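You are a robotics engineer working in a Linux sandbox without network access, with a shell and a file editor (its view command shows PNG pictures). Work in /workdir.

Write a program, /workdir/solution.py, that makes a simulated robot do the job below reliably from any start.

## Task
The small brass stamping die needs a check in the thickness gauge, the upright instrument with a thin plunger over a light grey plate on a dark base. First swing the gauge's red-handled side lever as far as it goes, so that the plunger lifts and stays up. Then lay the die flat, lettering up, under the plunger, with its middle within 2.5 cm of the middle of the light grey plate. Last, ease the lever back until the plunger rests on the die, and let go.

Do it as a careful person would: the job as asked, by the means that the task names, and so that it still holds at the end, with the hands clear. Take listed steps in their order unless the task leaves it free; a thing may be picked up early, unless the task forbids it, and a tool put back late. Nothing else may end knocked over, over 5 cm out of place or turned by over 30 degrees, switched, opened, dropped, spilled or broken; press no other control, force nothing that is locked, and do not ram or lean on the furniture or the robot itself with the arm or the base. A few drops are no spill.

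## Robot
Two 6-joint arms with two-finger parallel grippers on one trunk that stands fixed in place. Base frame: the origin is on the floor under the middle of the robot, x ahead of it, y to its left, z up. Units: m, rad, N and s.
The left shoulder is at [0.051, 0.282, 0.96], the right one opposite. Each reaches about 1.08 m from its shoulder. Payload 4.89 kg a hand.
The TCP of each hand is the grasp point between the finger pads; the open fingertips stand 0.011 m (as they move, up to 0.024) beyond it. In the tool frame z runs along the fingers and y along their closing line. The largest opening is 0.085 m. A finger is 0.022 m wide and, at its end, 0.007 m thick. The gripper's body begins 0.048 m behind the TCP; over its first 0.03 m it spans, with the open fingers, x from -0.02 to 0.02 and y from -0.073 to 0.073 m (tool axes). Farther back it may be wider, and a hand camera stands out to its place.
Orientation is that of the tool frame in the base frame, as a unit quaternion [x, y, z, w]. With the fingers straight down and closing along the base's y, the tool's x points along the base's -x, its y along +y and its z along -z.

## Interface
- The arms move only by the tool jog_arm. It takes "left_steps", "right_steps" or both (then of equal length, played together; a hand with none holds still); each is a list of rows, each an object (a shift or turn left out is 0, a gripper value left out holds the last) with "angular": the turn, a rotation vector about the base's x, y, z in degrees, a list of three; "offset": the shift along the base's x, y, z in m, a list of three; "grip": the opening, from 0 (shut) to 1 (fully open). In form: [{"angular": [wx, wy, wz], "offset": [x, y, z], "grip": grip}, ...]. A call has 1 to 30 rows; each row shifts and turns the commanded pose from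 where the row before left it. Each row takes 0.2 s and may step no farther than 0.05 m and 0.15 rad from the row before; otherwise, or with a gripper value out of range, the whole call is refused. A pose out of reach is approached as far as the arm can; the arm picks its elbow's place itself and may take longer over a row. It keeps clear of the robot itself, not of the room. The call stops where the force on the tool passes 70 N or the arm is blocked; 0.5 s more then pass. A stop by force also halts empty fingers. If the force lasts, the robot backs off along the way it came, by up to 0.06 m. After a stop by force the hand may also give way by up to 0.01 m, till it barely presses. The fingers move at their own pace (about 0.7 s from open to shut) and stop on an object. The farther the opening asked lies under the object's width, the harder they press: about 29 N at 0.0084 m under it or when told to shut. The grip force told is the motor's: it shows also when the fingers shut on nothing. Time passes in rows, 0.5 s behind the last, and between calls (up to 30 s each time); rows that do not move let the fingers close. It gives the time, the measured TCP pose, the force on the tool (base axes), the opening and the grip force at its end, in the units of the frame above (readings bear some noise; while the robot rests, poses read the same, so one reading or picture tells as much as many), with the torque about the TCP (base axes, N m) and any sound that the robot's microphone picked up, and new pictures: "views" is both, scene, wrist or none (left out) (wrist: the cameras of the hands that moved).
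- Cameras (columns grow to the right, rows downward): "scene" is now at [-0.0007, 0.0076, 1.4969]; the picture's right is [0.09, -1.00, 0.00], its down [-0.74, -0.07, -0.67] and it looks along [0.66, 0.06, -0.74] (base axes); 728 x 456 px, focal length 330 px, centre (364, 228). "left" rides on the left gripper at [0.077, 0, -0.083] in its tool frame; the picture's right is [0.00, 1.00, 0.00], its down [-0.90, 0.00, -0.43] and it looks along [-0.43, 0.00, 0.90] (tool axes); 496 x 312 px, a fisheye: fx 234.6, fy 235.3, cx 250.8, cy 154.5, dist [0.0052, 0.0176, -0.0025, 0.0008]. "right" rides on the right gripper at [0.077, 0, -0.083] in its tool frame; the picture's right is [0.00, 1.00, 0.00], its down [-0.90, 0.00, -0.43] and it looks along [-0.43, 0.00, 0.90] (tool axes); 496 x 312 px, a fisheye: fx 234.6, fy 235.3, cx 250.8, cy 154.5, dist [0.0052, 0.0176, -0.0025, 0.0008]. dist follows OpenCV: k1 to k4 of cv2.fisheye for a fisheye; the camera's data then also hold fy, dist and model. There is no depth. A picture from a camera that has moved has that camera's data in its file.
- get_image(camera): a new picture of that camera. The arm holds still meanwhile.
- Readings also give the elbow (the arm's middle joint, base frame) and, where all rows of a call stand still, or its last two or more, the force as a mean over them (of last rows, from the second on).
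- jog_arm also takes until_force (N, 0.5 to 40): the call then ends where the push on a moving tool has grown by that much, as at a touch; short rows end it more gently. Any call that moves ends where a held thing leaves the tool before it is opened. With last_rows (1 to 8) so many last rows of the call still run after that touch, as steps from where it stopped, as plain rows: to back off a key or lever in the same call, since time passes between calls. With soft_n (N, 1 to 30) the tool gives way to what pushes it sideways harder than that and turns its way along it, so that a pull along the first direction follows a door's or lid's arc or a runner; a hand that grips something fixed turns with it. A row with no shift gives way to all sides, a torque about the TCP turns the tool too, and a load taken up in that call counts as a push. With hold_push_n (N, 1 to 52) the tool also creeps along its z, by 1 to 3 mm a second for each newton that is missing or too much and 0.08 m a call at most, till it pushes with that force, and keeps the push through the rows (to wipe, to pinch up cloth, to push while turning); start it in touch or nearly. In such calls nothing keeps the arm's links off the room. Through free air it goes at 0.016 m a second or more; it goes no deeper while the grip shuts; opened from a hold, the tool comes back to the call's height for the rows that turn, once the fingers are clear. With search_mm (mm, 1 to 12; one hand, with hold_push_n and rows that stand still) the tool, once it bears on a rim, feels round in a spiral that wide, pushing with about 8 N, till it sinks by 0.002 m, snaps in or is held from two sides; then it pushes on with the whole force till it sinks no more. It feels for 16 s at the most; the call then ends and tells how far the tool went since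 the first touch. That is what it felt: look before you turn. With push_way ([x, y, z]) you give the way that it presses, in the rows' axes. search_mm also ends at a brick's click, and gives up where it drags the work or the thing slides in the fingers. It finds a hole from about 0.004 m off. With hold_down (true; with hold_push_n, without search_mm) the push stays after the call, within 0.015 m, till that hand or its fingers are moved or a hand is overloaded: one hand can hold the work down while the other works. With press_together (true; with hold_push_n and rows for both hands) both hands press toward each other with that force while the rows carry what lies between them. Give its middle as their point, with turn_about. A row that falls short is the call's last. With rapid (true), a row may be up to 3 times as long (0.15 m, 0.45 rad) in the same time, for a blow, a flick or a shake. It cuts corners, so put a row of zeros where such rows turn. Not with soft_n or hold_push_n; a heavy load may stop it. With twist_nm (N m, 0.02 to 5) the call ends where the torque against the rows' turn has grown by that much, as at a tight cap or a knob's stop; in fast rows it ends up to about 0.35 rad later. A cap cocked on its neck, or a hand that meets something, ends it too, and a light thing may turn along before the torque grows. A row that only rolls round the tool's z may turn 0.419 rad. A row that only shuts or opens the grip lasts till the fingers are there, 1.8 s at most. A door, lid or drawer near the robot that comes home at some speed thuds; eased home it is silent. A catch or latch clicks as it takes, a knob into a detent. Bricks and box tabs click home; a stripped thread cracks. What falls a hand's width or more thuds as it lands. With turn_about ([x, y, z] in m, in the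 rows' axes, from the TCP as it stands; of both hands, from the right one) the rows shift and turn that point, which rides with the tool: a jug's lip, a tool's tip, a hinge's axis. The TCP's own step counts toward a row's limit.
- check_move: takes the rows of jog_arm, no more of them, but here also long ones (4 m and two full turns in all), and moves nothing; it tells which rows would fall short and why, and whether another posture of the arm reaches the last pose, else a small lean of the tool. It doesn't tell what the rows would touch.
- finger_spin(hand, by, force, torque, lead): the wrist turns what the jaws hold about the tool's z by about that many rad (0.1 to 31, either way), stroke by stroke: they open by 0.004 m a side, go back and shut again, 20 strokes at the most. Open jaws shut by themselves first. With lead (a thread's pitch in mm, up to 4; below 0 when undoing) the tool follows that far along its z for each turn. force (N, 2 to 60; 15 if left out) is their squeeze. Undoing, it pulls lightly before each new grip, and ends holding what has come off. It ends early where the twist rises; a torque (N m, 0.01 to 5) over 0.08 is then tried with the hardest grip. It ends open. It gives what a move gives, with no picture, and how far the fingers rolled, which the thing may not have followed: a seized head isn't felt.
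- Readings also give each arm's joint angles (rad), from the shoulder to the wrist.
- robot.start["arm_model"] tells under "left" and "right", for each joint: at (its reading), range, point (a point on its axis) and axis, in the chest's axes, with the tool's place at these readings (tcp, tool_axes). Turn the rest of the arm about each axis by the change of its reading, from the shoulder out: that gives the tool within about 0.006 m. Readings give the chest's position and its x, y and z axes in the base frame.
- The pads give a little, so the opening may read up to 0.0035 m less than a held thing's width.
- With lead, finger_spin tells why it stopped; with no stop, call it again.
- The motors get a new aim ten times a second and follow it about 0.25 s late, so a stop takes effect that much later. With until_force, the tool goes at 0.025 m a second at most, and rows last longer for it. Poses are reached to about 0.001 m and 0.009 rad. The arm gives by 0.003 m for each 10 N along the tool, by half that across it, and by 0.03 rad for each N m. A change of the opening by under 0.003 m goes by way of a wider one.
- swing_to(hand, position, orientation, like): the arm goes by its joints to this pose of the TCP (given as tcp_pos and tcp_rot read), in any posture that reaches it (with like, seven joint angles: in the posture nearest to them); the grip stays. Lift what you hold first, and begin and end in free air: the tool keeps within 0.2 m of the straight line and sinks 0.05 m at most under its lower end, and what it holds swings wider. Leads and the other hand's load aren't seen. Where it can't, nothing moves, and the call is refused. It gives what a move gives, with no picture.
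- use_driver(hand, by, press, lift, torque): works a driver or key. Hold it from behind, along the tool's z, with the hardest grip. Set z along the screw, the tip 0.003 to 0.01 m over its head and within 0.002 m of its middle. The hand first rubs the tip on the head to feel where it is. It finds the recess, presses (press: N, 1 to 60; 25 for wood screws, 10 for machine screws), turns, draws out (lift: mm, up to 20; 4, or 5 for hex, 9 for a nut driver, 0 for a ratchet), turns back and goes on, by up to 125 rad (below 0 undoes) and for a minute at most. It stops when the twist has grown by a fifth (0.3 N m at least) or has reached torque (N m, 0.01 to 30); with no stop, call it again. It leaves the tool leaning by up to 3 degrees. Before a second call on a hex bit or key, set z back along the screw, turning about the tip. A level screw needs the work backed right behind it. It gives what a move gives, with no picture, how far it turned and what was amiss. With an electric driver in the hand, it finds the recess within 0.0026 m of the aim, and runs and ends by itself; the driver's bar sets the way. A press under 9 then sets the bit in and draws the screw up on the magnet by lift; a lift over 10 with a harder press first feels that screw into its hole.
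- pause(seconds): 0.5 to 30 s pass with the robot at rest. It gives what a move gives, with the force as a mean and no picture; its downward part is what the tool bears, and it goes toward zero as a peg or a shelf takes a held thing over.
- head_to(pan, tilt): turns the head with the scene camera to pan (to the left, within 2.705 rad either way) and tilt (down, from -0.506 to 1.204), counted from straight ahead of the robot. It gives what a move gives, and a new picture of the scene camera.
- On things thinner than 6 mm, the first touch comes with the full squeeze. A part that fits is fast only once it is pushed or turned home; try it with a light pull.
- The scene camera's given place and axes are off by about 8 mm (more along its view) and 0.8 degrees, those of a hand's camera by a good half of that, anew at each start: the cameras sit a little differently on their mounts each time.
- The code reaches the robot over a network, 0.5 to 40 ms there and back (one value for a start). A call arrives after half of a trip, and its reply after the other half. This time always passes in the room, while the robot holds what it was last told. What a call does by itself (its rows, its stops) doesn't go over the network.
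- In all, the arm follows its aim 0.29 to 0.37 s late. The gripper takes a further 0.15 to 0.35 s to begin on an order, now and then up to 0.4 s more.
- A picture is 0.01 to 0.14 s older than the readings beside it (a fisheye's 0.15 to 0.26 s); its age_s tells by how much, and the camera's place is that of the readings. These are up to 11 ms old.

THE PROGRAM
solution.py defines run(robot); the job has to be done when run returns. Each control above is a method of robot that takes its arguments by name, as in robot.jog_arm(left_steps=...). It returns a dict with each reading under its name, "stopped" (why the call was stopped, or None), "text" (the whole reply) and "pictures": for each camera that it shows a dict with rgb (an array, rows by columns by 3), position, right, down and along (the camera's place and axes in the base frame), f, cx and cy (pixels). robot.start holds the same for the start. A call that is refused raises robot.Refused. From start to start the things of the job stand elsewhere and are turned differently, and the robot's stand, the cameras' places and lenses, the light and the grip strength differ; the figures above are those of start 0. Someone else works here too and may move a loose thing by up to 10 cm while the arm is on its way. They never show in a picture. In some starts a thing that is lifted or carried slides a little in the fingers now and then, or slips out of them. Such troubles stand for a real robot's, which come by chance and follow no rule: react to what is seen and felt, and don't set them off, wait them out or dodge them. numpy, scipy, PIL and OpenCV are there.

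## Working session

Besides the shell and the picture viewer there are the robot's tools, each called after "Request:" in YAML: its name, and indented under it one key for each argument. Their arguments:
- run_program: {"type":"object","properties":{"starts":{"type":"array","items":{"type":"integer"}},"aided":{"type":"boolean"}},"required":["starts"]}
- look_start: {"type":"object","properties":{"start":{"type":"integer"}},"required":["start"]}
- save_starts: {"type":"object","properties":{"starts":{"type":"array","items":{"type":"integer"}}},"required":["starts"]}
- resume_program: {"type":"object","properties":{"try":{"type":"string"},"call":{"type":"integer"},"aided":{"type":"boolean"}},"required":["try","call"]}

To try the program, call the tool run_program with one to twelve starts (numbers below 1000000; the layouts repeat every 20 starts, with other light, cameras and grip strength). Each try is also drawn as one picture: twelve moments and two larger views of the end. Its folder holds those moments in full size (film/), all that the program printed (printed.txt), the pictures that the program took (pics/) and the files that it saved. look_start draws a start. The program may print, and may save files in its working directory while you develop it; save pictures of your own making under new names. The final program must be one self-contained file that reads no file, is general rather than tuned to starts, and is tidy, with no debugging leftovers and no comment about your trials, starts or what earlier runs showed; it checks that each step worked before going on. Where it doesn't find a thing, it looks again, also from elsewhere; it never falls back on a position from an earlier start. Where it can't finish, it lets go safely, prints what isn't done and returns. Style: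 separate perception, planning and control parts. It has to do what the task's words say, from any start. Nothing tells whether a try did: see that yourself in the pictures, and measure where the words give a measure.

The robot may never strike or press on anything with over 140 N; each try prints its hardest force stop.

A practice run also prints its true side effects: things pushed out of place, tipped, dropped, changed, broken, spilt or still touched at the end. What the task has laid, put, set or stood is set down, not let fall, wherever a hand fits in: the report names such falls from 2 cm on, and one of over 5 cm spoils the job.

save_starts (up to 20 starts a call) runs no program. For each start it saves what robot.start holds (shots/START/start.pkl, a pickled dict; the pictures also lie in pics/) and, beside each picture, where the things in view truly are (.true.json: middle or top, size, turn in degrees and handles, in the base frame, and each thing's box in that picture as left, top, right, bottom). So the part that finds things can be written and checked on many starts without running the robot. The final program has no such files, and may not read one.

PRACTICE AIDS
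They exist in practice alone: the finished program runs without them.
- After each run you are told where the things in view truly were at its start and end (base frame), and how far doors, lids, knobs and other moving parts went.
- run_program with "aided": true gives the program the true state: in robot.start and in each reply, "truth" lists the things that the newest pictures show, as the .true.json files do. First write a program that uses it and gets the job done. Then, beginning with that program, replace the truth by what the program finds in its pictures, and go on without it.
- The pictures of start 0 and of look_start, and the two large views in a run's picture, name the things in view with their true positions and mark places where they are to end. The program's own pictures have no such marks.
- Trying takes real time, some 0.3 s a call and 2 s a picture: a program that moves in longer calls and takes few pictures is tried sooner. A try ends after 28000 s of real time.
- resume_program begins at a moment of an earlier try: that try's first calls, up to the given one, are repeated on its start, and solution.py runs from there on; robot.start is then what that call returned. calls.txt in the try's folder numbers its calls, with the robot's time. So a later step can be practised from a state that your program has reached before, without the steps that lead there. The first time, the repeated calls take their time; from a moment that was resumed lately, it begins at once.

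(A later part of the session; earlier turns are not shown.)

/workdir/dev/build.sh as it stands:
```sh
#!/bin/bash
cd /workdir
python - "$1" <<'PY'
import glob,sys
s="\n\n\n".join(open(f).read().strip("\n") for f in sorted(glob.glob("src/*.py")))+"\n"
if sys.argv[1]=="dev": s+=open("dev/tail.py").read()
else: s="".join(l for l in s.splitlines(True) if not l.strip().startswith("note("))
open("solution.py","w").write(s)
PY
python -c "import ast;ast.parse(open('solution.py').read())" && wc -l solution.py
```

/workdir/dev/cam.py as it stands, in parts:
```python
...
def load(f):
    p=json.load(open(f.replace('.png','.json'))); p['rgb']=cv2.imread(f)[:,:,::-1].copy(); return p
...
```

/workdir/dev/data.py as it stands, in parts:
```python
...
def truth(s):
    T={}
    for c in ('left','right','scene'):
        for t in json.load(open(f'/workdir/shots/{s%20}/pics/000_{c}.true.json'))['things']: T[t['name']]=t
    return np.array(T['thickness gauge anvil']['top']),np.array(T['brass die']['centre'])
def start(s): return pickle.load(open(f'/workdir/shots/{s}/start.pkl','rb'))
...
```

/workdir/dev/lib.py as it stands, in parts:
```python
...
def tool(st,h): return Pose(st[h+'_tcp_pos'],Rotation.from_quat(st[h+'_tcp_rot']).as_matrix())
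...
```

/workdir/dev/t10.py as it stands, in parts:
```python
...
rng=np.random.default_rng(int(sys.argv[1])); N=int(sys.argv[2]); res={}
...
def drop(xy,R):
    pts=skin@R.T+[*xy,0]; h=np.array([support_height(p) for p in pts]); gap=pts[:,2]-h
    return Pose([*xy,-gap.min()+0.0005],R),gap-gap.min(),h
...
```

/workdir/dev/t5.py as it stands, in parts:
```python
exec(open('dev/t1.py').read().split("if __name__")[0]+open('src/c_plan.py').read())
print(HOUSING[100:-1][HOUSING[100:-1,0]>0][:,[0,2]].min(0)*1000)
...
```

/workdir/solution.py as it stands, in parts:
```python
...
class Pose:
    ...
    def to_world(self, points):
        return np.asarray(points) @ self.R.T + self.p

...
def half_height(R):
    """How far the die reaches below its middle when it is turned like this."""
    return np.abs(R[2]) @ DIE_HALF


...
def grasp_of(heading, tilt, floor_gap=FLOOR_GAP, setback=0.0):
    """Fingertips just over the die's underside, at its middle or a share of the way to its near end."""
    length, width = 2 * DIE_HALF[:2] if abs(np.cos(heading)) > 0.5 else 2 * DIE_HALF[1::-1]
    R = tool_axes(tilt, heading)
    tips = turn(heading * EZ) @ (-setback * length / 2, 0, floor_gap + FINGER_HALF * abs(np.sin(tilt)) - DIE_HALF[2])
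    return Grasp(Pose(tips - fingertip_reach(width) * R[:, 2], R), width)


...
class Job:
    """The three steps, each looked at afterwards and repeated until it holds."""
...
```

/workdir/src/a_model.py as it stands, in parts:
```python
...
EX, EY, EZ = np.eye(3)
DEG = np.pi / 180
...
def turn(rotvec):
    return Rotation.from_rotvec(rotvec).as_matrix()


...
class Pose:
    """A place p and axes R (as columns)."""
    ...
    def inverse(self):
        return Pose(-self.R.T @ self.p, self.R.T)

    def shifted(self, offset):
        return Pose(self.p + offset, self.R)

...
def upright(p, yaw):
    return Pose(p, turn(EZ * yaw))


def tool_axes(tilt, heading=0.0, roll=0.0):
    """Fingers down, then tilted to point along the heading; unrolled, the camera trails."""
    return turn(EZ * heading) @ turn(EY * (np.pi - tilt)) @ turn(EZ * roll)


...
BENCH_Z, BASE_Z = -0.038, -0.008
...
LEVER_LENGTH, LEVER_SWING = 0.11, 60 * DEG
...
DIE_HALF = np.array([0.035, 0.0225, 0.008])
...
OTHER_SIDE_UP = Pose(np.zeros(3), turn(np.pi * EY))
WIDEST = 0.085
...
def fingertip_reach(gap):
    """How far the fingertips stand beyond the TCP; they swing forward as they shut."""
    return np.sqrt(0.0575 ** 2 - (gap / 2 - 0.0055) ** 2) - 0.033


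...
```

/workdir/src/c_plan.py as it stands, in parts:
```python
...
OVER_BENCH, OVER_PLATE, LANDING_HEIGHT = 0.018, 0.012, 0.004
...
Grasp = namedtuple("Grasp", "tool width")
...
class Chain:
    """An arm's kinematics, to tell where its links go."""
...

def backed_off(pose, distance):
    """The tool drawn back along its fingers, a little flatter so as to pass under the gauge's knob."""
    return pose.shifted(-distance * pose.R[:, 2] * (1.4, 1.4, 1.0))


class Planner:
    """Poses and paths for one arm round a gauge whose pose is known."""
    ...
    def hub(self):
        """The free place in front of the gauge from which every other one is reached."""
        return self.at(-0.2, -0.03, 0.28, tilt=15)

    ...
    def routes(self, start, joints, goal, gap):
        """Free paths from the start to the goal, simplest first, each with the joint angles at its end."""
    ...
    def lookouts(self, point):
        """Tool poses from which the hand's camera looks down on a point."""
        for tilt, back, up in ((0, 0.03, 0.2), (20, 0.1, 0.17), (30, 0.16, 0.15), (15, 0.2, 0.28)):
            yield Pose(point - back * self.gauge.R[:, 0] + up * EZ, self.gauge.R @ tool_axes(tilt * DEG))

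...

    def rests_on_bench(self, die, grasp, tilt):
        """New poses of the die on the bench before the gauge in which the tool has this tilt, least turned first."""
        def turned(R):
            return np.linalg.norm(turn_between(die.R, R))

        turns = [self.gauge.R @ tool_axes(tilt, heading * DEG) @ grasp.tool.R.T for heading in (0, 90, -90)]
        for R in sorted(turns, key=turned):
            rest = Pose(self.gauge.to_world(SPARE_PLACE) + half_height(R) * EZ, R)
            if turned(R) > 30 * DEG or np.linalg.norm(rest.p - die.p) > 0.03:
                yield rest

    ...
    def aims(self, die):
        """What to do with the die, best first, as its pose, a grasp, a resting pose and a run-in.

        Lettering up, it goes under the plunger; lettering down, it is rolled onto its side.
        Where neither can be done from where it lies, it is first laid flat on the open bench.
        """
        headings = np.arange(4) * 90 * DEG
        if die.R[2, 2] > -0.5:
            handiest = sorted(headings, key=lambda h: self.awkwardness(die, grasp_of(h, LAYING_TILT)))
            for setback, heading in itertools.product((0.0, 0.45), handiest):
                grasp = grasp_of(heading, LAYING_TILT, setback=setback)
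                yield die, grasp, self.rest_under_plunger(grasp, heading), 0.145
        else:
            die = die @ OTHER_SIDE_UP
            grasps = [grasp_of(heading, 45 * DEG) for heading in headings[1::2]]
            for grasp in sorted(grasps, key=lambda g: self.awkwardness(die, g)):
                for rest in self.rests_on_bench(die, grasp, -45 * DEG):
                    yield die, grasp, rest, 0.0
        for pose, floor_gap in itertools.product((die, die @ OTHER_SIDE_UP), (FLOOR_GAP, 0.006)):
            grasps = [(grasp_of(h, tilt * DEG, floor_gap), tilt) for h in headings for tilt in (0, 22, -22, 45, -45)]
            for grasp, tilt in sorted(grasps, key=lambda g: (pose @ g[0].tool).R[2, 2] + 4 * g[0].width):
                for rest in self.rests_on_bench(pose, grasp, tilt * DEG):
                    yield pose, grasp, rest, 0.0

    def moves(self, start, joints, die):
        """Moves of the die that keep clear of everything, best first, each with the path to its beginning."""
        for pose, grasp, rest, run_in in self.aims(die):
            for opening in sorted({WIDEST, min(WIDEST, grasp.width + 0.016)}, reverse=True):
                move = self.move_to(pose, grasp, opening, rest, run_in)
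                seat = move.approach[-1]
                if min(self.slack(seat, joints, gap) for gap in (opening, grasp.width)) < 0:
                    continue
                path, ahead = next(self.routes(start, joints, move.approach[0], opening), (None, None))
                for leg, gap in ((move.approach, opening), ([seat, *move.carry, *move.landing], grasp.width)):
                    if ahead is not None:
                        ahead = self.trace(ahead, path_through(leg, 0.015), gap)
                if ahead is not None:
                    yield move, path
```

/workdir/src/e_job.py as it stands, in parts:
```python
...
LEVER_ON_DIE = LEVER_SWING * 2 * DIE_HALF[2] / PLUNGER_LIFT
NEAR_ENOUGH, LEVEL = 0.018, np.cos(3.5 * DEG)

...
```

Request:
run_program:
  starts: [100,101,102,103,104,105,106,107,108,109]

```text
start 100: the program ran to its end; ended at 135 s after 75 calls; force stops 0; side effects: none; picture: runs/012_start100/film.png
truly, at the start (base frame, m): thickness gauge lifting lever middle [0.8, 0.099, 1.0], turned to -0.0 degrees (shut 0.0, open 60.0); brass die middle [0.468, 0.313, 0.808], turned -90.0 degrees; thickness gauge anvil top [0.805, 0.18, 0.838], turned -90.0 degrees
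truly, at the end (base frame, m): thickness gauge lifting lever middle [0.807, 0.099, 1.03], turned to 23.7 degrees (shut 0.0, open 60.0); brass die middle [0.806, 0.181, 0.846], turned -180.0 degrees; thickness gauge anvil top [0.805, 0.18, 0.838], turned -90.0 degrees; thickness gauge power switch middle [0.777, 0.18, 0.99], turned to 0.0 degrees (shut 0.0, open 90.0); thickness gauge foot middle [0.825, 0.18, 0.909], slid to 0.0158 (shut 0.0, open 0.04); board coupon middle [0.605, -0.104, 0.801], turned -92.0 degrees; board coupon middle [0.505, -0.104, 0.801], turned -93.0 degrees; board coupon middle [0.705, -0.104, 0.801], turned -90.0 degrees
truly, parts that move: thickness gauge lifting lever turns from 0 (shut) to 60 (open) degrees: -0 at the start, -0 to 60 on the way, 23.7 at the end; thickness gauge power switch turns from 0 (shut) to 90 (open) degrees: 0 at the start, 0 to 0 on the way, 0 at the end; thickness gauge foot slides from 0 (shut) to 40 (open) mm: -0 at the start, -0 to 40 on the way, 15.8 at the end; counting scale power switch turns from 0 (shut) to 90 (open) degrees: 0 at the start, 0 to 0 on the way, 0 at the end; moisture meter power switch turns from 0 (shut) to 90 (open) degrees: 0 at the start, 0 to 0 on the way, 0 at the end
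Done: the plunger rests on the die.

start 101: the program ran to its end; ended at 178 s after 105 calls; force stops 0; side effects: none; picture: runs/012_start101/film.png
truly, at the start (base frame, m): thickness gauge lifting lever middle [0.7, 0.099, 1.0], turned to -0.0 degrees (shut 0.0, open 60.0); brass die middle [0.475, 0.053, 0.808], turned -90.0 degrees; thickness gauge anvil top [0.705, 0.18, 0.838], turned -90.0 degrees; thickness gauge power switch middle [0.677, 0.18, 0.99], turned to 0.0 degrees (shut 0.0, open 90.0)
truly, at the end (base frame, m): thickness gauge lifting lever middle [0.707, 0.099, 1.03], turned to 23.7 degrees (shut 0.0, open 60.0); brass die middle [0.705, 0.18, 0.846], turned 0.0 degrees; thickness gauge anvil top [0.705, 0.18, 0.838], turned -90.0 degrees; thickness gauge power switch middle [0.677, 0.18, 0.99], turned to 0.0 degrees (shut 0.0, open 90.0); thickness gauge foot middle [0.725, 0.18, 0.908], slid to 0.0158 (shut 0.0, open 0.04); board coupon middle [0.549, -0.05, 0.801], turned -92.0 degrees; board coupon middle [0.449, -0.05, 0.801], turned -93.0 degrees; board coupon middle [0.649, -0.05, 0.801], turned -90.0 degrees; star bow middle [0.42, -0.436, 0.813], turned -123.0 degrees; star bow middle [0.42, -0.508, 0.813], turned -14.0 degrees
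truly, parts that move: thickness gauge lifting lever turns from 0 (shut) to 60 (open) degrees: -0 at the start, -0 to 60 on the way, 23.7 at the end; thickness gauge power switch turns from 0 (shut) to 90 (open) degrees: 0 at the start, 0 to 0 on the way, 0 at the end; thickness gauge foot slides from 0 (shut) to 40 (open) mm: -0 at the start, -0 to 40 on the way, 15.8 at the end; counting scale power switch turns from 0 (shut) to 90 (open) degrees: 0 at the start, 0 to 0 on the way, 0 at the end
Trying again: stopped in row 7 (left hand): the held thing left the tool.
Done: the plunger rests on the die.

start 102: the program ran to its end; ended at 128 s after 72 calls; force stops 0; side effects: none; picture: runs/012_start102/film.png
truly, at the start (base frame, m): thickness gauge lifting lever middle [0.75, 0.099, 1.0], turned to -0.0 degrees (shut 0.0, open 60.0); brass die middle [0.602, 0.166, 0.808], turned -90.0 degrees; thickness gauge anvil top [0.755, 0.18, 0.838], turned -90.0 degrees; thickness gauge power switch middle [0.727, 0.18, 0.99], turned to 0.0 degrees (shut 0.0, open 90.0)
truly, at the end (base frame, m): thickness gauge lifting lever middle [0.757, 0.099, 1.03], turned to 23.7 degrees (shut 0.0, open 60.0); brass die middle [0.762, 0.179, 0.846], turned -90.0 degrees; thickness gauge anvil top [0.755, 0.18, 0.838], turned -90.0 degrees; thickness gauge power switch middle [0.727, 0.18, 0.99], turned to 0.0 degrees (shut 0.0, open 90.0); thickness gauge foot middle [0.775, 0.18, 0.909], slid to 0.0158 (shut 0.0, open 0.04)
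truly, parts that move: thickness gauge lifting lever turns from 0 (shut) to 60 (open) degrees: -0 at the start, -0 to 60 on the way, 23.7 at the end; thickness gauge power switch turns from 0 (shut) to 90 (open) degrees: 0 at the start, 0 to 0 on the way, 0 at the end; thickness gauge foot slides from 0 (shut) to 40 (open) mm: -0 at the start, -0 to 40 on the way, 15.8 at the end; counting scale power switch turns from 0 (shut) to 90 (open) degrees: 0 at the start, 0 to 0 on the way, 0 at the end
Done: the plunger rests on the die.

start 103: the program ran to its end; ended at 345 s after 244 calls; force stops 0; side effects: die tipped; picture: runs/012_start103/film.png
truly, at the start (base frame, m): thickness gauge lifting lever middle [0.6, 0.099, 1.0], turned to -0.0 degrees (shut 0.0, open 60.0); brass die middle [0.421, 0.191, 0.808], turned -90.0 degrees; thickness gauge anvil top [0.605, 0.18, 0.838], turned -90.0 degrees; thickness gauge power switch middle [0.577, 0.18, 0.99], turned to 0.0 degrees (shut 0.0, open 90.0); counting scale power switch middle [0.54, -0.3, 0.863], turned to 0.0 degrees (shut 0.0, open 90.0); board coupon middle [0.505, -0.166, 0.801], turned -90.0 degrees; board coupon middle [0.405, -0.166, 0.801], turned -92.0 degrees; board coupon middle [0.305, -0.166, 0.801], turned -93.0 degrees; star bow middle [0.39, -0.292, 0.813], turned -95.0 degrees; thickness gauge foot middle [0.625, 0.18, 0.893], slid to -0.0 (shut 0.0, open 0.04)
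truly, at the end (base frame, m): thickness gauge lifting lever middle [0.637, 0.099, 1.064], turned to 59.2 degrees (shut 0.0, open 60.0); brass die middle [0.465, 0.175, 0.822], turned -20.0 degrees; thickness gauge anvil top [0.605, 0.18, 0.838], turned -90.0 degrees; thickness gauge power switch middle [0.577, 0.18, 0.99], turned to 0.0 degrees (shut 0.0, open 90.0); thickness gauge foot middle [0.625, 0.18, 0.932], slid to 0.0395 (shut 0.0, open 0.04); counting scale tare button middle [0.517, -0.4, 0.86], slid to -0.0 (shut 0.0, open 0.005); star bow middle [0.32, -0.436, 0.813], turned -123.0 degrees; star bow middle [0.32, -0.508, 0.813], turned -14.0 degrees; star bow middle [0.39, -0.436, 0.813], turned -161.0 degrees; counting scale mode switch middle [0.54, -0.5, 0.863], turned to 0.0 degrees (shut 0.0, open 90.0); star bow middle [0.39, -0.508, 0.813], turned -161.0 degrees; star bow middle [0.32, -0.364, 0.813], turned -40.0 degrees; board coupon middle [0.405, -0.166, 0.801], turned -92.0 degrees; parts tray middle [0.355, -0.4, 0.815], turned -90.0 degrees; star bow middle [0.39, -0.364, 0.813], turned -55.0 degrees
truly, parts that move: thickness gauge lifting lever turns from 0 (shut) to 60 (open) degrees: -0 at the start, -0 to 60 on the way, 59.2 at the end; thickness gauge power switch turns from 0 (shut) to 90 (open) degrees: 0 at the start, 0 to 0 on the way, 0 at the end; counting scale power switch turns from 0 (shut) to 90 (open) degrees: 0 at the start, 0 to 0 on the way, 0 at the end; thickness gauge foot slides from 0 (shut) to 40 (open) mm: -0 at the start, -0 to 40 on the way, 39.5 at the end; counting scale tare button slides from 0 (shut) to 5 (open) mm: -0 at the start, -0 to -0 on the way, -0 at the end; counting scale mode switch turns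 from 0 (shut) to 90 (open) degrees: 0 at the start, 0 to 0 on the way, 0 at the end
Trying again: stopped in row 14 (left hand): the held thing left the tool.
Trying again: stopped in row 3 (left hand): the force on the tool changed by as much as was asked.
Trying again: stopped in row 9 (left hand): the held thing left the tool.
Trying again: the die does not show where it was found.
Trying again: stopped in row 11 (left hand): the held thing left the tool.
Not done: lay the die under the plunger; ease the lever back onto the die. Reason: the die cannot be taken where it lies.

start 104: the program ran to its end; ended at 133 s after 76 calls; force stops 0; side effects: none; picture: runs/012_start104/film.png
truly, at the start (base frame, m): thickness gauge lifting lever middle [0.85, 0.149, 1.0], turned to -0.0 degrees (shut 0.0, open 60.0); brass die middle [0.688, 0.286, 0.808], turned -90.0 degrees; thickness gauge anvil top [0.855, 0.23, 0.838], turned -90.0 degrees; board coupon middle [0.555, 0.028, 0.801], turned -93.0 degrees; star bow middle [0.57, -0.242, 0.813], turned -20.0 degrees
truly, at the end (base frame, m): thickness gauge lifting lever middle [0.857, 0.149, 1.03], turned to 23.7 degrees (shut 0.0, open 60.0); brass die middle [0.862, 0.229, 0.846], turned -90.0 degrees; thickness gauge anvil top [0.855, 0.23, 0.838], turned -90.0 degrees; thickness gauge power switch middle [0.827, 0.23, 0.99], turned to 0.0 degrees (shut 0.0, open 90.0); thickness gauge foot middle [0.875, 0.23, 0.909], slid to 0.0158 (shut 0.0, open 0.04); board coupon middle [0.655, 0.028, 0.801], turned -92.0 degrees; board coupon middle [0.755, 0.028, 0.801], turned -90.0 degrees; board coupon middle [0.555, 0.028, 0.801], turned -93.0 degrees
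truly, parts that move: thickness gauge lifting lever turns from 0 (shut) to 60 (open) degrees: -0 at the start, -0 to 60 on the way, 23.7 at the end; thickness gauge power switch turns from 0 (shut) to 90 (open) degrees: 0 at the start, 0 to 0 on the way, 0 at the end; thickness gauge foot slides from 0 (shut) to 40 (open) mm: -0 at the start, -0 to 40 on the way, 15.8 at the end; counting scale power switch turns from 0 (shut) to 90 (open) degrees: 0 at the start, 0 to 0 on the way, 0 at the end
Done: the plunger rests on the die.

start 105: the program ran to its end; ended at 149 s after 83 calls; force stops 0; side effects: none; picture: runs/012_start105/film.png
truly, at the start (base frame, m): thickness gauge lifting lever middle [1.0, 0.098, 1.0], turned to -0.0 degrees (shut 0.0, open 60.0); brass die middle [0.685, 0.049, 0.808], turned -90.0 degrees; thickness gauge anvil top [1.005, 0.18, 0.838], turned -90.0 degrees
truly, at the end (base frame, m): thickness gauge lifting lever middle [1.007, 0.098, 1.03], turned to 23.7 degrees (shut 0.0, open 60.0); brass die middle [1.005, 0.179, 0.846], turned 0.0 degrees; thickness gauge anvil top [1.005, 0.18, 0.838], turned -90.0 degrees; thickness gauge power switch middle [0.977, 0.18, 0.99], turned to 0.0 degrees (shut 0.0, open 90.0); thickness gauge foot middle [1.025, 0.18, 0.909], slid to 0.0158 (shut 0.0, open 0.04); board coupon middle [0.774, -0.05, 0.801], turned -93.0 degrees; board coupon middle [0.874, -0.05, 0.801], turned -92.0 degrees; board coupon middle [0.974, -0.05, 0.801], turned -90.0 degrees
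truly, parts that move: thickness gauge lifting lever turns from 0 (shut) to 60 (open) degrees: -0 at the start, -0 to 60 on the way, 23.7 at the end; thickness gauge power switch turns from 0 (shut) to 90 (open) degrees: 0 at the start, 0 to 0 on the way, 0 at the end; thickness gauge foot slides from 0 (shut) to 40 (open) mm: -0 at the start, -0 to 40 on the way, 15.8 at the end; counting scale power switch turns from 0 (shut) to 90 (open) degrees: 0 at the start, 0 to 0 on the way, 0 at the end
Done: the plunger rests on the die.

start 106: the program ran to its end; ended at 134 s after 76 calls; force stops 0; side effects: none; picture: runs/012_start106/film.png
truly, at the start (base frame, m): thickness gauge lifting lever middle [0.7, 0.099, 1.0], turned to -0.0 degrees (shut 0.0, open 60.0); brass die middle [0.489, 0.237, 0.808], turned -90.0 degrees; thickness gauge anvil top [0.705, 0.18, 0.838], turned -90.0 degrees; thickness gauge power switch middle [0.677, 0.18, 0.99], turned to 0.0 degrees (shut 0.0, open 90.0)
truly, at the end (base frame, m): thickness gauge lifting lever middle [0.707, 0.099, 1.03], turned to 23.7 degrees (shut 0.0, open 60.0); brass die middle [0.706, 0.178, 0.846], turned -179.0 degrees; thickness gauge anvil top [0.705, 0.18, 0.838], turned -90.0 degrees; thickness gauge power switch middle [0.677, 0.18, 0.99], turned to 0.0 degrees (shut 0.0, open 90.0); thickness gauge foot middle [0.725, 0.18, 0.909], slid to 0.0158 (shut 0.0, open 0.04); board coupon middle [0.505, -0.144, 0.801], turned -92.0 degrees; board coupon middle [0.405, -0.144, 0.801], turned -93.0 degrees; board coupon middle [0.605, -0.144, 0.801], turned -90.0 degrees; star bow middle [0.42, -0.436, 0.813], turned -123.0 degrees; star bow middle [0.42, -0.508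, 0.813], turned -14.0 degrees
truly, parts that move: thickness gauge lifting lever turns from 0 (shut) to 60 (open) degrees: -0 at the start, -0 to 60 on the way, 23.7 at the end; thickness gauge power switch turns from 0 (shut) to 90 (open) degrees: 0 at the start, 0 to 0 on the way, 0 at the end; thickness gauge foot slides from 0 (shut) to 40 (open) mm: -0 at the start, -0 to 40 on the way, 15.8 at the end; counting scale power switch turns from 0 (shut) to 90 (open) degrees: 0 at the start, 0 to 0 on the way, 0 at the end
Done: the plunger rests on the die.

start 107: the program ran to its end; ended at 132 s after 75 calls; force stops 0; side effects: none; picture: runs/012_start107/film.png
truly, at the start (base frame, m): thickness gauge lifting lever middle [0.8, 0.099, 1.0], turned to -0.0 degrees (shut 0.0, open 60.0); brass die middle [0.621, 0.361, 0.808], turned -90.0 degrees; thickness gauge anvil top [0.805, 0.18, 0.838], turned -90.0 degrees
truly, at the end (base frame, m): thickness gauge lifting lever middle [0.807, 0.099, 1.03], turned to 23.7 degrees (shut 0.0, open 60.0); brass die middle [0.808, 0.178, 0.846], turned -180.0 degrees; thickness gauge anvil top [0.805, 0.18, 0.838], turned -90.0 degrees; thickness gauge power switch middle [0.777, 0.18, 0.99], turned to 0.0 degrees (shut 0.0, open 90.0); thickness gauge foot middle [0.825, 0.18, 0.909], slid to 0.0158 (shut 0.0, open 0.04); board coupon middle [0.649, -0.05, 0.801], turned -93.0 degrees; board coupon middle [0.749, -0.05, 0.801], turned -92.0 degrees; board coupon middle [0.849, -0.05, 0.801], turned -90.0 degrees
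truly, parts that move: thickness gauge lifting lever turns from 0 (shut) to 60 (open) degrees: -0 at the start, -0 to 60 on the way, 23.7 at the end; thickness gauge power switch turns from 0 (shut) to 90 (open) degrees: 0 at the start, 0 to 0 on the way, 0 at the end; thickness gauge foot slides from 0 (shut) to 40 (open) mm: -0 at the start, -0 to 40 on the way, 15.8 at the end; counting scale power switch turns from 0 (shut) to 90 (open) degrees: 0 at the start, 0 to 0 on the way, 0 at the end; moisture meter power switch turns from 0 (shut) to 90 (open) degrees: 0 at the start, 0 to 0 on the way, 0 at the end
Done: the plunger rests on the die.

start 108: the program ran to its end; ended at 130 s after 74 calls; force stops 0; side effects: none; picture: runs/012_start108/film.png
truly, at the start (base frame, m): thickness gauge lifting lever middle [0.6, 0.099, 1.0], turned to -0.0 degrees (shut 0.0, open 60.0); brass die middle [0.296, 0.256, 0.808], turned -90.0 degrees; thickness gauge anvil top [0.605, 0.18, 0.838], turned -90.0 degrees; thickness gauge power switch middle [0.577, 0.18, 0.99], turned to 0.0 degrees (shut 0.0, open 90.0); board coupon middle [0.505, -0.101, 0.801], turned -90.0 degrees; board coupon middle [0.405, -0.101, 0.801], turned -92.0 degrees; counting scale power switch middle [0.54, -0.3, 0.863], turned to 0.0 degrees (shut 0.0, open 90.0); board coupon middle [0.305, -0.101, 0.801], turned -93.0 degrees; thickness gauge foot middle [0.625, 0.18, 0.893], slid to -0.0 (shut 0.0, open 0.04); star bow middle [0.39, -0.292, 0.813], turned -95.0 degrees
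truly, at the end (base frame, m): thickness gauge lifting lever middle [0.607, 0.099, 1.03], turned to 23.7 degrees (shut 0.0, open 60.0); brass die middle [0.606, 0.179, 0.846], turned 180.0 degrees; thickness gauge anvil top [0.605, 0.18, 0.838], turned -90.0 degrees; thickness gauge power switch middle [0.577, 0.18, 0.99], turned to 0.0 degrees (shut 0.0, open 90.0); thickness gauge foot middle [0.625, 0.18, 0.909], slid to 0.0158 (shut 0.0, open 0.04); board coupon middle [0.405, -0.101, 0.801], turned -92.0 degrees; board coupon middle [0.305, -0.101, 0.801], turned -93.0 degrees; board coupon middle [0.505, -0.101, 0.801], turned -90.0 degrees; counting scale tare button middle [0.517, -0.4, 0.86], slid to -0.0 (shut 0.0, open 0.005); star bow middle [0.32, -0.436, 0.813], turned -123.0 degrees; star bow middle [0.32, -0.508, 0.813], turned -14.0 degrees; star bow middle [0.39, -0.436, 0.813], turned -161.0 degrees; counting scale mode switch middle [0.54, -0.5, 0.863], turned to 0.0 degrees (shut 0.0, open 90.0); star bow middle [0.39, -0.508, 0.813], turned -161.0 degrees; star bow middle [0.32, -0.364, 0.813], turned -40.0 degrees; parts tray middle [0.355, -0.4, 0.815], turned -90.0 degrees
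truly, parts that move: thickness gauge lifting lever turns from 0 (shut) to 60 (open) degrees: -0 at the start, -0 to 60 on the way, 23.7 at the end; thickness gauge power switch turns from 0 (shut) to 90 (open) degrees: 0 at the start, 0 to 0 on the way, 0 at the end; counting scale power switch turns from 0 (shut) to 90 (open) degrees: 0 at the start, 0 to 0 on the way, 0 at the end; thickness gauge foot slides from 0 (shut) to 40 (open) mm: -0 at the start, -0 to 40 on the way, 15.8 at the end; counting scale tare button slides from 0 (shut) to 5 (open) mm: -0 at the start, -0 to -0 on the way, -0 at the end; counting scale mode switch turns from 0 (shut) to 90 (open) degrees: 0 at the start, 0 to 0 on the way, 0 at the end
Done: the plunger rests on the die.

start 109: the program ran to its end; ended at 143 s after 82 calls; force stops 0; side effects: none; picture: runs/012_start109/film.png
truly, at the start (base frame, m): thickness gauge lifting lever middle [0.9, 0.098, 1.0], turned to -0.0 degrees (shut 0.0, open 60.0); brass die middle [0.746, 0.345, 0.808], turned -90.0 degrees; thickness gauge anvil top [0.905, 0.18, 0.838], turned -90.0 degrees
truly, at the end (base frame, m): thickness gauge lifting lever middle [0.907, 0.098, 1.03], turned to 23.7 degrees (shut 0.0, open 60.0); brass die middle [0.906, 0.178, 0.846], turned 180.0 degrees; thickness gauge anvil top [0.905, 0.18, 0.838], turned -90.0 degrees; thickness gauge power switch middle [0.877, 0.18, 0.99], turned to 0.0 degrees (shut 0.0, open 90.0); thickness gauge foot middle [0.925, 0.18, 0.909], slid to 0.0158 (shut 0.0, open 0.04); board coupon middle [0.704, -0.05, 0.801], turned -93.0 degrees; board coupon middle [0.804, -0.05, 0.801], turned -92.0 degrees; board coupon middle [0.904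, -0.05, 0.801], turned -90.0 degrees
truly, parts that move: thickness gauge lifting lever turns from 0 (shut) to 60 (open) degrees: -0 at the start, -0 to 60 on the way, 23.7 at the end; thickness gauge power switch turns from 0 (shut) to 90 (open) degrees: 0 at the start, 0 to 0 on the way, 0 at the end; thickness gauge foot slides from 0 (shut) to 40 (open) mm: -0 at the start, -0 to 40 on the way, 15.8 at the end; counting scale power switch turns from 0 (shut) to 90 (open) degrees: 0 at the start, 0 to 0 on the way, 0 at the end; moisture meter power switch turns from 0 (shut) to 90 (open) degrees: 0 at the start, 0 to 0 on the way, 0 at the end
Done: the plunger rests on the die.
```

View /workdir/runs/012_start103/film.png

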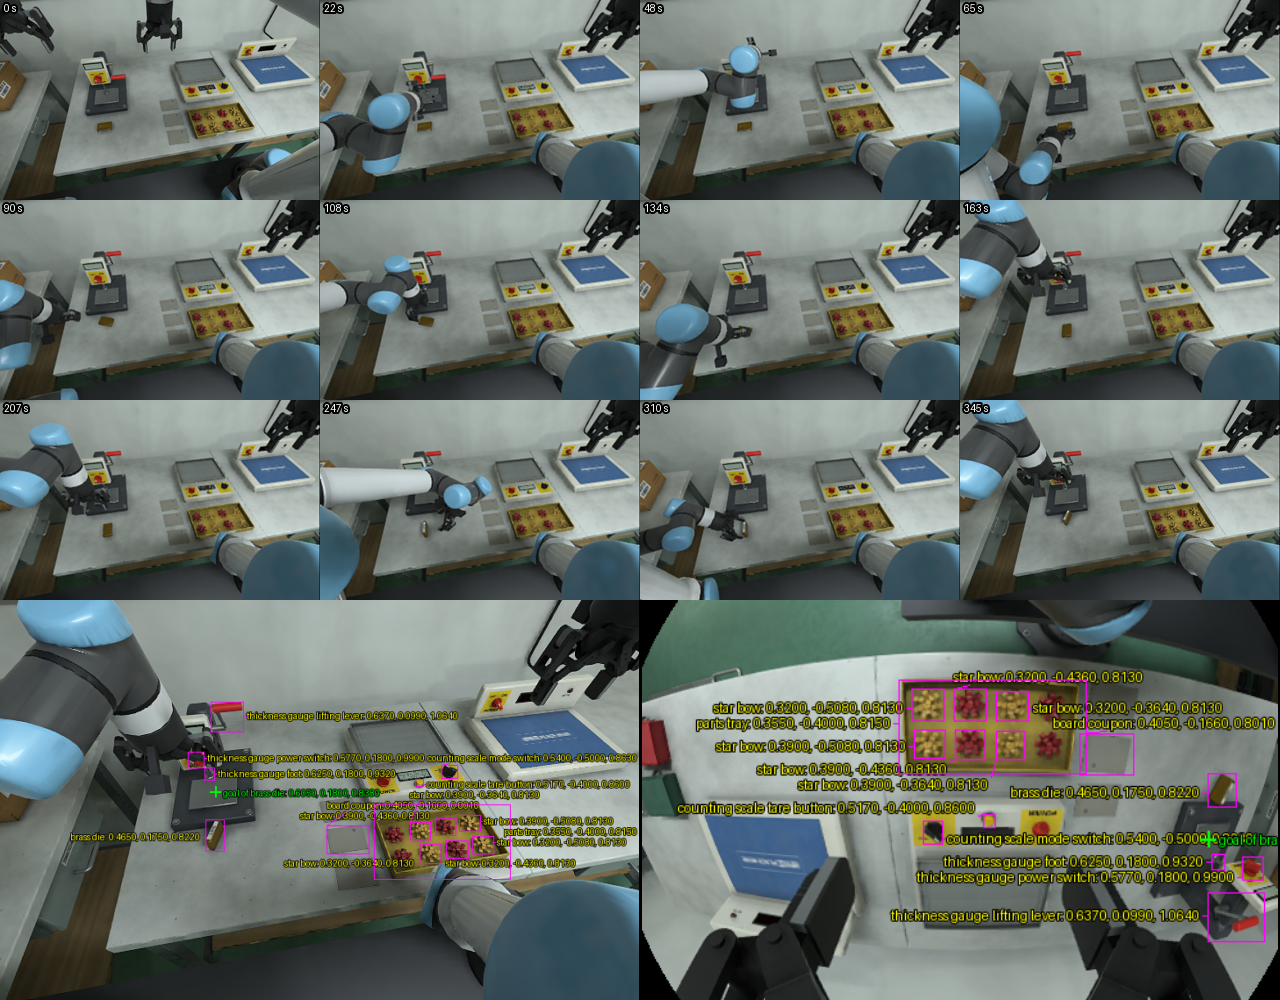

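```bash
cd /workdir && ls runs/012_start103/pics | grep png | tr '\n' ' '; tail -32 runs/012_start103/calls.txt | tr '\n' ';'; cat dev/data.py
```

```text
000_left.png 000_right.png 000_scene.png 006_left.png 011_left.png 016_left.png 022_left.png 035_left.png 042_left.png 048_left.png 062_left.png 066_left.png 071_left.png 075_left.png 080_left.png 090_left.png 100_left.png 104_left.png 109_left.png 113_left.png 119_left.png 134_left.png 139_left.png 144_left.png 148_left.png 152_left.png 161_left.png 173_left.png 177_left.png 181_left.png 186_left.png 192_left.png 205_left.png 210_left.png 214_left.png 219_left.png 223_left.png 230_left.png 235_left.png 239_left.png 244_left.png 248_left.png 254_left.png 265_left.png 270_left.png 274_left.png 278_left.png 213 293.6 s jog_arm;214 293.7 s get_image;215 298.1 s check_move;216 299.3 s jog_arm;217 303.1 s jog_arm;218 304.4 s jog_arm;219 305.4 s jog_arm;220 305.4 s get_image;221 309.8 s jog_arm;222 311.6 s jog_arm;223 314.3 s jog_arm;224 316.5 s jog_arm;225 318.6 s jog_arm;226 319.8 s jog_arm;227 319.9 s check_move;228 322.5 s jog_arm;229 323.5 s jog_arm;230 323.5 s get_image;231 324.6 s check_move;232 326.4 s jog_arm;233 327.4 s jog_arm;234 327.5 s get_image;235 327.6 s check_move;236 329.9 s jog_arm;237 330.9 s jog_arm;238 330.9 s get_image;239 331.1 s check_move;240 332.9 s jog_arm;241 333.9 s jog_arm;242 333.9 s get_image;243 343.3 s check_move;244 345.3 s jog_arm;import pickle, json, numpy as np, glob
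def truth(s):
    T={}
    for c in ('left','right','scene'):
        for t in json.load(open(f'/workdir/shots/{s%20}/pics/000_{c}.true.json'))['things']: T[t['name']]=t
    return np.array(T['thickness gauge anvil']['top']),np.array(T['brass die']['centre'])
def start(s): return pickle.load(open(f'/workdir/shots/{s}/start.pkl','rb'))
RUNS=[0,2,3,5,7,8,9,10,11,14,17,18]
def log(s): return pickle.load(open(f'/workdir/runs/004_start{s}/log.pkl','rb'))
```

```bash
cd /workdir && python - <<'E'
p='src/c_plan.py'; s=open(p).read()
old='''def backed_off(pose, distance):'''
new='''def pinch_of(die, heading, tilt, depth):
    """Fingers on both faces of a standing die, their tips this far under its top."""
    axis = np.abs(die.R[2, :2]).argmax()
    up, width = np.eye(3)[axis] * np.sign(die.R[2, axis]), 2 * DIE_HALF[2]
    R = np.column_stack([np.cross(EZ, up), EZ, up]) @ tool_axes(tilt, heading)
    return Grasp(Pose((DIE_HALF[axis] - depth) * up - fingertip_reach(width) * R[:, 2], R), width)


def backed_off(pose, distance):'''
s=s.replace(old,new,1)
old='''                for rest in self.rests_on_bench(pose, grasp, tilt * DEG):
                    yield pose, grasp, rest, 0.0
'''
new=old+'''        if abs(die.R[2, 2]) < 0.5:
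            for depth, tilt, heading in itertools.product((0.028, 0.012), (0, 22, -22, 45, -45), headings[::2]):
                grasp = pinch_of(die, heading, tilt * DEG, depth)
                for rest in self.rests_on_bench(die, grasp, tilt * DEG):
                    yield die, grasp, rest, 0.0
'''
assert old in s; s=s.replace(old,new,1)
open(p,'w').write(s)
E
cat > dev/t17.py <<'E'
# standing dies near the base
exec(open('dev/t10.py').read().split("for n in range(N):")[0])
def near(kind):
    while True:
        yaw=turn(EZ*rng.uniform(0,2*np.pi))
        R=yaw@(turn(EX*np.pi/2) if kind=='side' else turn(EY*np.pi/2) if kind=='end' else turn(EX*np.pi))
        xy=np.array([rng.uniform(-0.15,-0.1),rng.uniform(-0.09,0.09)])
        die,gap,h=drop(xy,R)
        if (h==BENCH_Z).all(): return die
cases=[('103',3,Pose((-0.14,-0.005,-0.0155),turn(EZ*a*DEG)@turn(EX*np.pi/2))) for a in (-20,160)]
for n in range(N):
    for kind in ('side','side','end','down'): cases.append((kind,rng.integers(20),near(kind)))
for kind,s,die in cases:
    A,D=truth(s); d=start(s)
    ch=Chain(d['arm_model']['left'],Pose(d['chest position'],np.array(d['chest axes']).T))
    P=Planner(ch,upright(A,0)); P.lever=LEVER_SWING
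    path,q0=next(P.routes(tool(d,'left'),np.array(d['left_joint angles']),P.hub(),WIDEST))
    die=first=P.gauge@die; seq=''; t=time.time()
    for k in range(6):
        for l in P.lookouts(die.p):
            r=next(P.routes(P.hub(),q0,l,WIDEST),None)
            if r: lk,q=l,r[1]; break
        m=next(P.moves(lk,q,die),None)
        if m is None: seq+='X'; break
        m=m[0]; die=(m.landing[-1]@m.approach[-1].inverse()@die).shifted(-LANDING_HEIGHT*EZ)
        if die.p[2]>A[2]: seq+='D'; break
        seq+='p' if m.grasp.width<0.02 else 's' if abs(die.R[2,2])<0.5 else 'f' if die.R[2,2]>0 else 'd'
    res[kind,seq]=res.get((kind,seq),0)+1
    if seq[-1]!='D' or time.time()-t>10: print(s,kind,(first.p-A)*1000,np.round(first.R[:,0],2).tolist(),np.round(first.R[:,2],2).tolist(),seq,'%.1fs'%(time.time()-t))
print(sorted(res.items()))
E
(timeout 550 python dev/t17.py 1 15 & timeout 550 python dev/t17.py 2 15; wait)
```

```text
[(('103', 'D'), 1), (('103', 'pD'), 1), (('down', 'dsD'), 4), (('down', 'sD'), 11), (('end', 'D'), 12), (('end', 'dsD'), 3), (('side', 'D'), 12), (('side', 'dsD'), 10), (('side', 'fD'), 2), (('side', 'pD'), 5), (('side', 'pdsD'), 1)]
17 end [-146.9   58.6   -3. ] [0.0, -0.0, -1.0] [0.49, -0.87, 0.0] dsD 14.8s
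[(('103', 'D'), 1), (('103', 'pD'), 1), (('down', 'dsD'), 2), (('down', 'sD'), 13), (('end', 'D'), 6), (('end', 'ddsD'), 1), (('end', 'dsD'), 5), (('end', 'fD'), 3), (('side', 'D'), 12), (('side', 'dsD'), 13), (('side', 'fD'), 2), (('side', 'pD'), 3)]
```

```bash
cd /workdir && python - <<'E'
p='src/c_plan.py'; s=open(p).read()
old=s[s.index("        if abs(die.R[2, 2]) < 0.5:\n            for depth"):s.index("\n    def moves(")]
s=s.replace(old,"")
s=s.replace('''        for pose, floor_gap in itertools.product((die, die @ OTHER_SIDE_UP)''','''        if abs(die.R[2, 2]) < 0.3:
            for depth, tilt, heading in itertools.product((0.028, 0.012), (0, 22, -22, 45, -45), headings[::2]):
                grasp = pinch_of(die, heading, tilt * DEG, depth)
                for rest in self.rests_on_bench(die, grasp, tilt * DEG, headings=(0,)):
                    yield die, grasp, rest, 0.0
        for pose, floor_gap in itertools.product((die, die @ OTHER_SIDE_UP)''')
s=s.replace("def rests_on_bench(self, die, grasp, tilt):","def rests_on_bench(self, die, grasp, tilt, headings=(0, 90, -90)):")
s=s.replace("@ grasp.tool.R.T for heading in (0, 90, -90)]","@ grasp.tool.R.T for heading in headings]")
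s=s.replace("Where neither can be done from where it lies, it is first laid flat on the open bench.","Where neither can be done from where it lies, it is first moved to the open bench.")
open(p,'w').write(s)
E
sed -n '/def aims/,/def moves/p' src/c_plan.py; (timeout 570 python dev/t17.py 3 14 & timeout 570 python dev/t10.py 7 12; wait)
```

```text
    def aims(self, die):
        """What to do with the die, best first, as its pose, a grasp, a resting pose and a run-in.

        Lettering up, it goes under the plunger; lettering down, it is rolled onto its side.
        Where neither can be done from where it lies, it is first moved to the open bench.
        """
        headings = np.arange(4) * 90 * DEG
        if die.R[2, 2] > -0.5:
            handiest = sorted(headings, key=lambda h: self.awkwardness(die, grasp_of(h, LAYING_TILT)))
            for setback, heading in itertools.product((0.0, 0.45), handiest):
                grasp = grasp_of(heading, LAYING_TILT, setback=setback)
                yield die, grasp, self.rest_under_plunger(grasp, heading), 0.145
        else:
            die = die @ OTHER_SIDE_UP
            grasps = [grasp_of(heading, 45 * DEG) for heading in headings[1::2]]
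            for grasp in sorted(grasps, key=lambda g: self.awkwardness(die, g)):
                for rest in self.rests_on_bench(die, grasp, -45 * DEG):
                    yield die, grasp, rest, 0.0
        if abs(die.R[2, 2]) < 0.3:
            for depth, tilt, heading in itertools.product((0.028, 0.012), (0, 22, -22, 45, -45), headings[::2]):
                grasp = pinch_of(die, heading, tilt * DEG, depth)
                for rest in self.rests_on_bench(die, grasp, tilt * DEG, headings=(0,)):
                    yield die, grasp, rest, 0.0
        for pose, floor_gap in itertools.product((die, die @ OTHER_SIDE_UP), (FLOOR_GAP, 0.006)):
            grasps = [(grasp_of(h, tilt * DEG, floor_gap), tilt) for h in headings for tilt in (0, 22, -22, 45, -45)]
            for grasp, tilt in sorted(grasps, key=lambda g: (pose @ g[0].tool).R[2, 2] + 4 * g[0].width):
                for rest in self.rests_on_bench(pose, grasp, tilt * DEG):
                    yield pose, grasp, rest, 0.0

    def moves(self, start, joints, die):
[(('103', 'D'), 1), (('103', 'pD'), 1), (('down', 'dsD'), 2), (('down', 'sD'), 12), (('end', 'D'), 3), (('end', 'pD'), 11), (('side', 'D'), 9), (('side', 'dsD'), 1), (('side', 'pD'), 18)]
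17 onplate [23.3 17.3  8. ] [0.01, 1.0, 0.0] [0.0, 0.0, 1.0] X 5.0s
[(('down', 'dsD'), 1), (('down', 'sD'), 11), (('end', 'D'), 7), (('end', 'sD'), 5), (('lean', 'D'), 3), (('lean', 'dsD'), 5), (('lean', 'fD'), 4), (('onplate', 'D'), 11), (('onplate', 'X'), 1), (('plate', 'D'), 11), (('plate', 'fD'), 1), (('side', 'D'), 9), (('side', 'sD'), 3)]
```

Request:
save_starts:
  starts: [103]

```text
shots/103: start.pkl, pics/000_scene.true.json, pics/000_right.true.json, pics/000_left.true.json
```

```bash
cd /workdir && sed -i 's/^NEAR_ENOUGH, LEVEL = 0.018/NEAR_ENOUGH, LEVEL = 0.02/' src/e_job.py && cat > dev/mkresume.py <<'E'
import sys,pickle,json,numpy as np
d=pickle.load(open(f'/workdir/shots/{sys.argv[1]}/start.pkl','rb'))
keep={k:d[k] for k in ('arm_model','chest position','chest axes')}
open('solution.py','a').write('''
_KEEP = %s
_run3 = run
def run(robot):
    s = dict(robot.start); s.update(_KEEP)
    s["pictures"] = {c: robot.get_image(camera=c)["pictures"][c] for c in ("scene", "left", "right")}
    robot.start = s
    _run3(robot)
''' % json.dumps(keep, default=lambda o: np.asarray(o).tolist()))
E
dev/build.sh dev && python dev/mkresume.py 103 && tail -7 solution.py | cut -c1-200
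```

```text
1256 solution.py
_KEEP = {"arm_model": {"left": {"at": [0.09407, -0.26058, 0.0, 1.45718, 1.19625, 1.56992, 0.0932], "range": [[-2.96706, 2.96706], [-1.65806, 1.95477], [0.0, 0.0], [0.03491, 2.86234], [-1.15192, 4.7647
_run3 = run
def run(robot):
    s = dict(robot.start); s.update(_KEEP)
    s["pictures"] = {c: robot.get_image(camera=c)["pictures"][c] for c in ("scene", "left", "right")}
    robot.start = s
    _run3(robot)
```

Request:
resume_program:
  try: "012_start103"
  call: 244
  aided: true

```text
start 103: the program crashed; ended at 335 s after 0 calls; force stops 0; side effects: die tipped; picture: runs/014_start103/film.png
truly, at the start (base frame, m): thickness gauge lifting lever middle [0.6, 0.099, 1.0], turned to -0.0 degrees (shut 0.0, open 60.0); brass die middle [0.421, 0.191, 0.808], turned -90.0 degrees; thickness gauge anvil top [0.605, 0.18, 0.838], turned -90.0 degrees; thickness gauge power switch middle [0.577, 0.18, 0.99], turned to 0.0 degrees (shut 0.0, open 90.0); counting scale power switch middle [0.54, -0.3, 0.863], turned to 0.0 degrees (shut 0.0, open 90.0); board coupon middle [0.505, -0.166, 0.801], turned -90.0 degrees; board coupon middle [0.405, -0.166, 0.801], turned -92.0 degrees; board coupon middle [0.305, -0.166, 0.801], turned -93.0 degrees; star bow middle [0.39, -0.292, 0.813], turned -95.0 degrees; thickness gauge foot middle [0.625, 0.18, 0.893], slid to -0.0 (shut 0.0, open 0.04)
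truly, at the end (base frame, m): thickness gauge lifting lever middle [0.637, 0.099, 1.064], turned to 59.3 degrees (shut 0.0, open 60.0); brass die middle [0.42, 0.207, 0.808], turned 25.0 degrees; thickness gauge anvil top [0.605, 0.18, 0.838], turned -90.0 degrees; thickness gauge power switch middle [0.577, 0.18, 0.99], turned to 0.0 degrees (shut 0.0, open 90.0); thickness gauge foot middle [0.625, 0.18, 0.932], slid to 0.0395 (shut 0.0, open 0.04); board coupon middle [0.505, -0.166, 0.801], turned -90.0 degrees; board coupon middle [0.405, -0.166, 0.801], turned -92.0 degrees; board coupon middle [0.305, -0.166, 0.801], turned -93.0 degrees; counting scale power switch middle [0.54, -0.3, 0.863], turned to 0.0 degrees (shut 0.0, open 90.0); counting scale tare button middle [0.517, -0.4, 0.86], slid to -0.0 (shut 0.0, open 0.005); star bow middle [0.32, -0.436, 0.813], turned -123.0 degrees; star bow middle [0.32, -0.508, 0.813], turned -14.0 degrees; star bow middle [0.39, -0.436, 0.813], turned -161.0 degrees; counting scale mode switch middle [0.54, -0.5, 0.863], turned to 0.0 degrees (shut 0.0, open 90.0); star bow middle [0.39, -0.508, 0.813], turned -161.0 degrees; star bow middle [0.32, -0.364, 0.813], turned -40.0 degrees
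truly, parts that move: thickness gauge lifting lever turns from 0 (shut) to 60 (open) degrees: -0 at the start, -0 to 60 on the way, 59.3 at the end; thickness gauge power switch turns from 0 (shut) to 90 (open) degrees: 0 at the start, 0 to 0 on the way, 0 at the end; counting scale power switch turns from 0 (shut) to 90 (open) degrees: 0 at the start, 0 to 0 on the way, 0 at the end; thickness gauge foot slides from 0 (shut) to 40 (open) mm: -0 at the start, -0 to 40 on the way, 39.5 at the end; counting scale tare button slides from 0 (shut) to 5 (open) mm: -0 at the start, -0 to -0 on the way, -0 at the end; counting scale mode switch turns from 0 (shut) to 90 (open) degrees: 0 at the start, 0 to 0 on the way, 0 at the end
 294, in run_path
  File "<frozen runpy>", line 98, in _run_module_code
  File "<frozen runpy>", line 88, in _run_code
  File "solution.py", line 1258, in <module>
    _KEEP = {"arm_model": {"left": {"at": [0.09407, -0.26058, 0.0, 1.45718, 1.19625, 1.56992, 0.0932], "range": [[-2.96706, 2.96706], [-1.65806, 1.95477], [0.0, 0.0], [0.03491, 2.86234], [-1.15192, 4.76475], [-2.96706, 2.96706], [-3.05433, 3.05433]], "point": [[0.06, 0.42, 0.0], [0.047, 0.2826, 0.0], [0.047, 0.2826, 0.0], [-0.0497, 0.4233, 0.4107], [0.3136, 0.389, 0.5539], [0.3017, 0.2626, 0.5539], [0.4012, 0.2531, 0.4539]], "axis": [[0.0, 0.0, -1.0], [0.0939, 0.9956, 0.0], [0.0, 0.0, 0.0], [0.0939, 0.9956, 0.0], [-0.0939, -0.9956, 0.0], [0.9956, -0.0939, -0.0004], [0.0005, 0.0009, 1.0]], "slides": [false, false, false, false, false, false, false], "tcp": [0.4011, 0.253, 0.3118], "tool_axes": [[-1.0, 0.0008, 0.0005], [0.0008, 1.0, -0.0009], [-0.0005, -0.0009, -1.0]]}, "right": {"at": [0.40945, 0.02374, 0.0, 1.40359, 1.4275, 1.57062, 0.40963], "range": [[-2.96706, 2.96706], [-1.65806, 1.95477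], [0.0, 0.0], [0.03491, 2.86234], [-1.15192, 4.76475], [-2.96706, 2.96706], [-3.05433, 3.05433]], "point": [[0.06, -0.42, 0.0], [0.0051, -0.2934, 0.0], [0.0051, -0.2934, 0.0], [0.0665, -0.4096, 0.4249], [0.4224, -0.2551, 0.481], [0.3718, -0.1386, 0.481], [0.4636, -0.0988, 0.381]], "axis": [[0.0, 0.0, 1.0], [-0.3981, 0.9174, 0.0], [0.0, 0.0, 0.0], [-0.3981, 0.9174, 0.0], [0.3981, -0.9174, 0.0], [-0.9174, -0.3981, -0.0002], [0.0002, 0.0002, -1.0]], "slides": [false, false, false, false, false, false, false], "tcp": [0.4636, -0.0988, 0.2389], "tool_axes": [[-1.0, 0.0002, -0.0002], [0.0002, 1.0, 0.0002], [0.0002, 0.0002, -1.0]]}}, "chest position": [-0.0001, -0.0001, 0.9601], "chest axes": [[1.0, -0.0002, 0.0], [0.0002, 1.0, 0.0], [0.0, 0.0, 1.0]]}
                                                                                                                                                                                                                                                                                                                                                                                                                                                                                                                                                                                                                               ^^^^^
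NameError: name 'false' is not defined. Did you mean: 'False'?
```

```bash
cd /workdir && cat > dev/stand.py <<'E'

# ---- dev: stand the die near the base first, then allow only the pinch once
_aims, _stage = Planner.aims, [0]
def _aims2(self, die):
    if _stage[0] == 0:
        for x in (-0.14, -0.15, -0.16, -0.18):
            for h in (90, 270, 0, 180)[::(1 if int(self.gauge.p[0] * 20 + 0.5) % 2 == 0 else -1)]:
                g = grasp_of(h * DEG, 45 * DEG)
                for hd in (70, -110, 110, -70, 25):
                    R = self.gauge.R @ tool_axes(-45 * DEG, hd * DEG) @ g.tool.R.T
                    yield die, g, Pose(self.gauge.to_world((x, 0, BENCH_Z)) + half_height(R) * EZ, R), 0.0
    elif _stage[0] == 1 and abs(die.R[2, 2]) < 0.3:
        yield from (a for a in _aims(self, die) if a[1].width < 0.02)
    else:
        yield from _aims(self, die)
Planner.aims = _aims2
_cd = Job.carry_die
def _cd2(self, move):
    _cd(self, move); _stage[0] += 1
Job.carry_die = _cd2
E
dev/build.sh dev && cat dev/stand.py >> solution.py
```

```text
1256 solution.py
```

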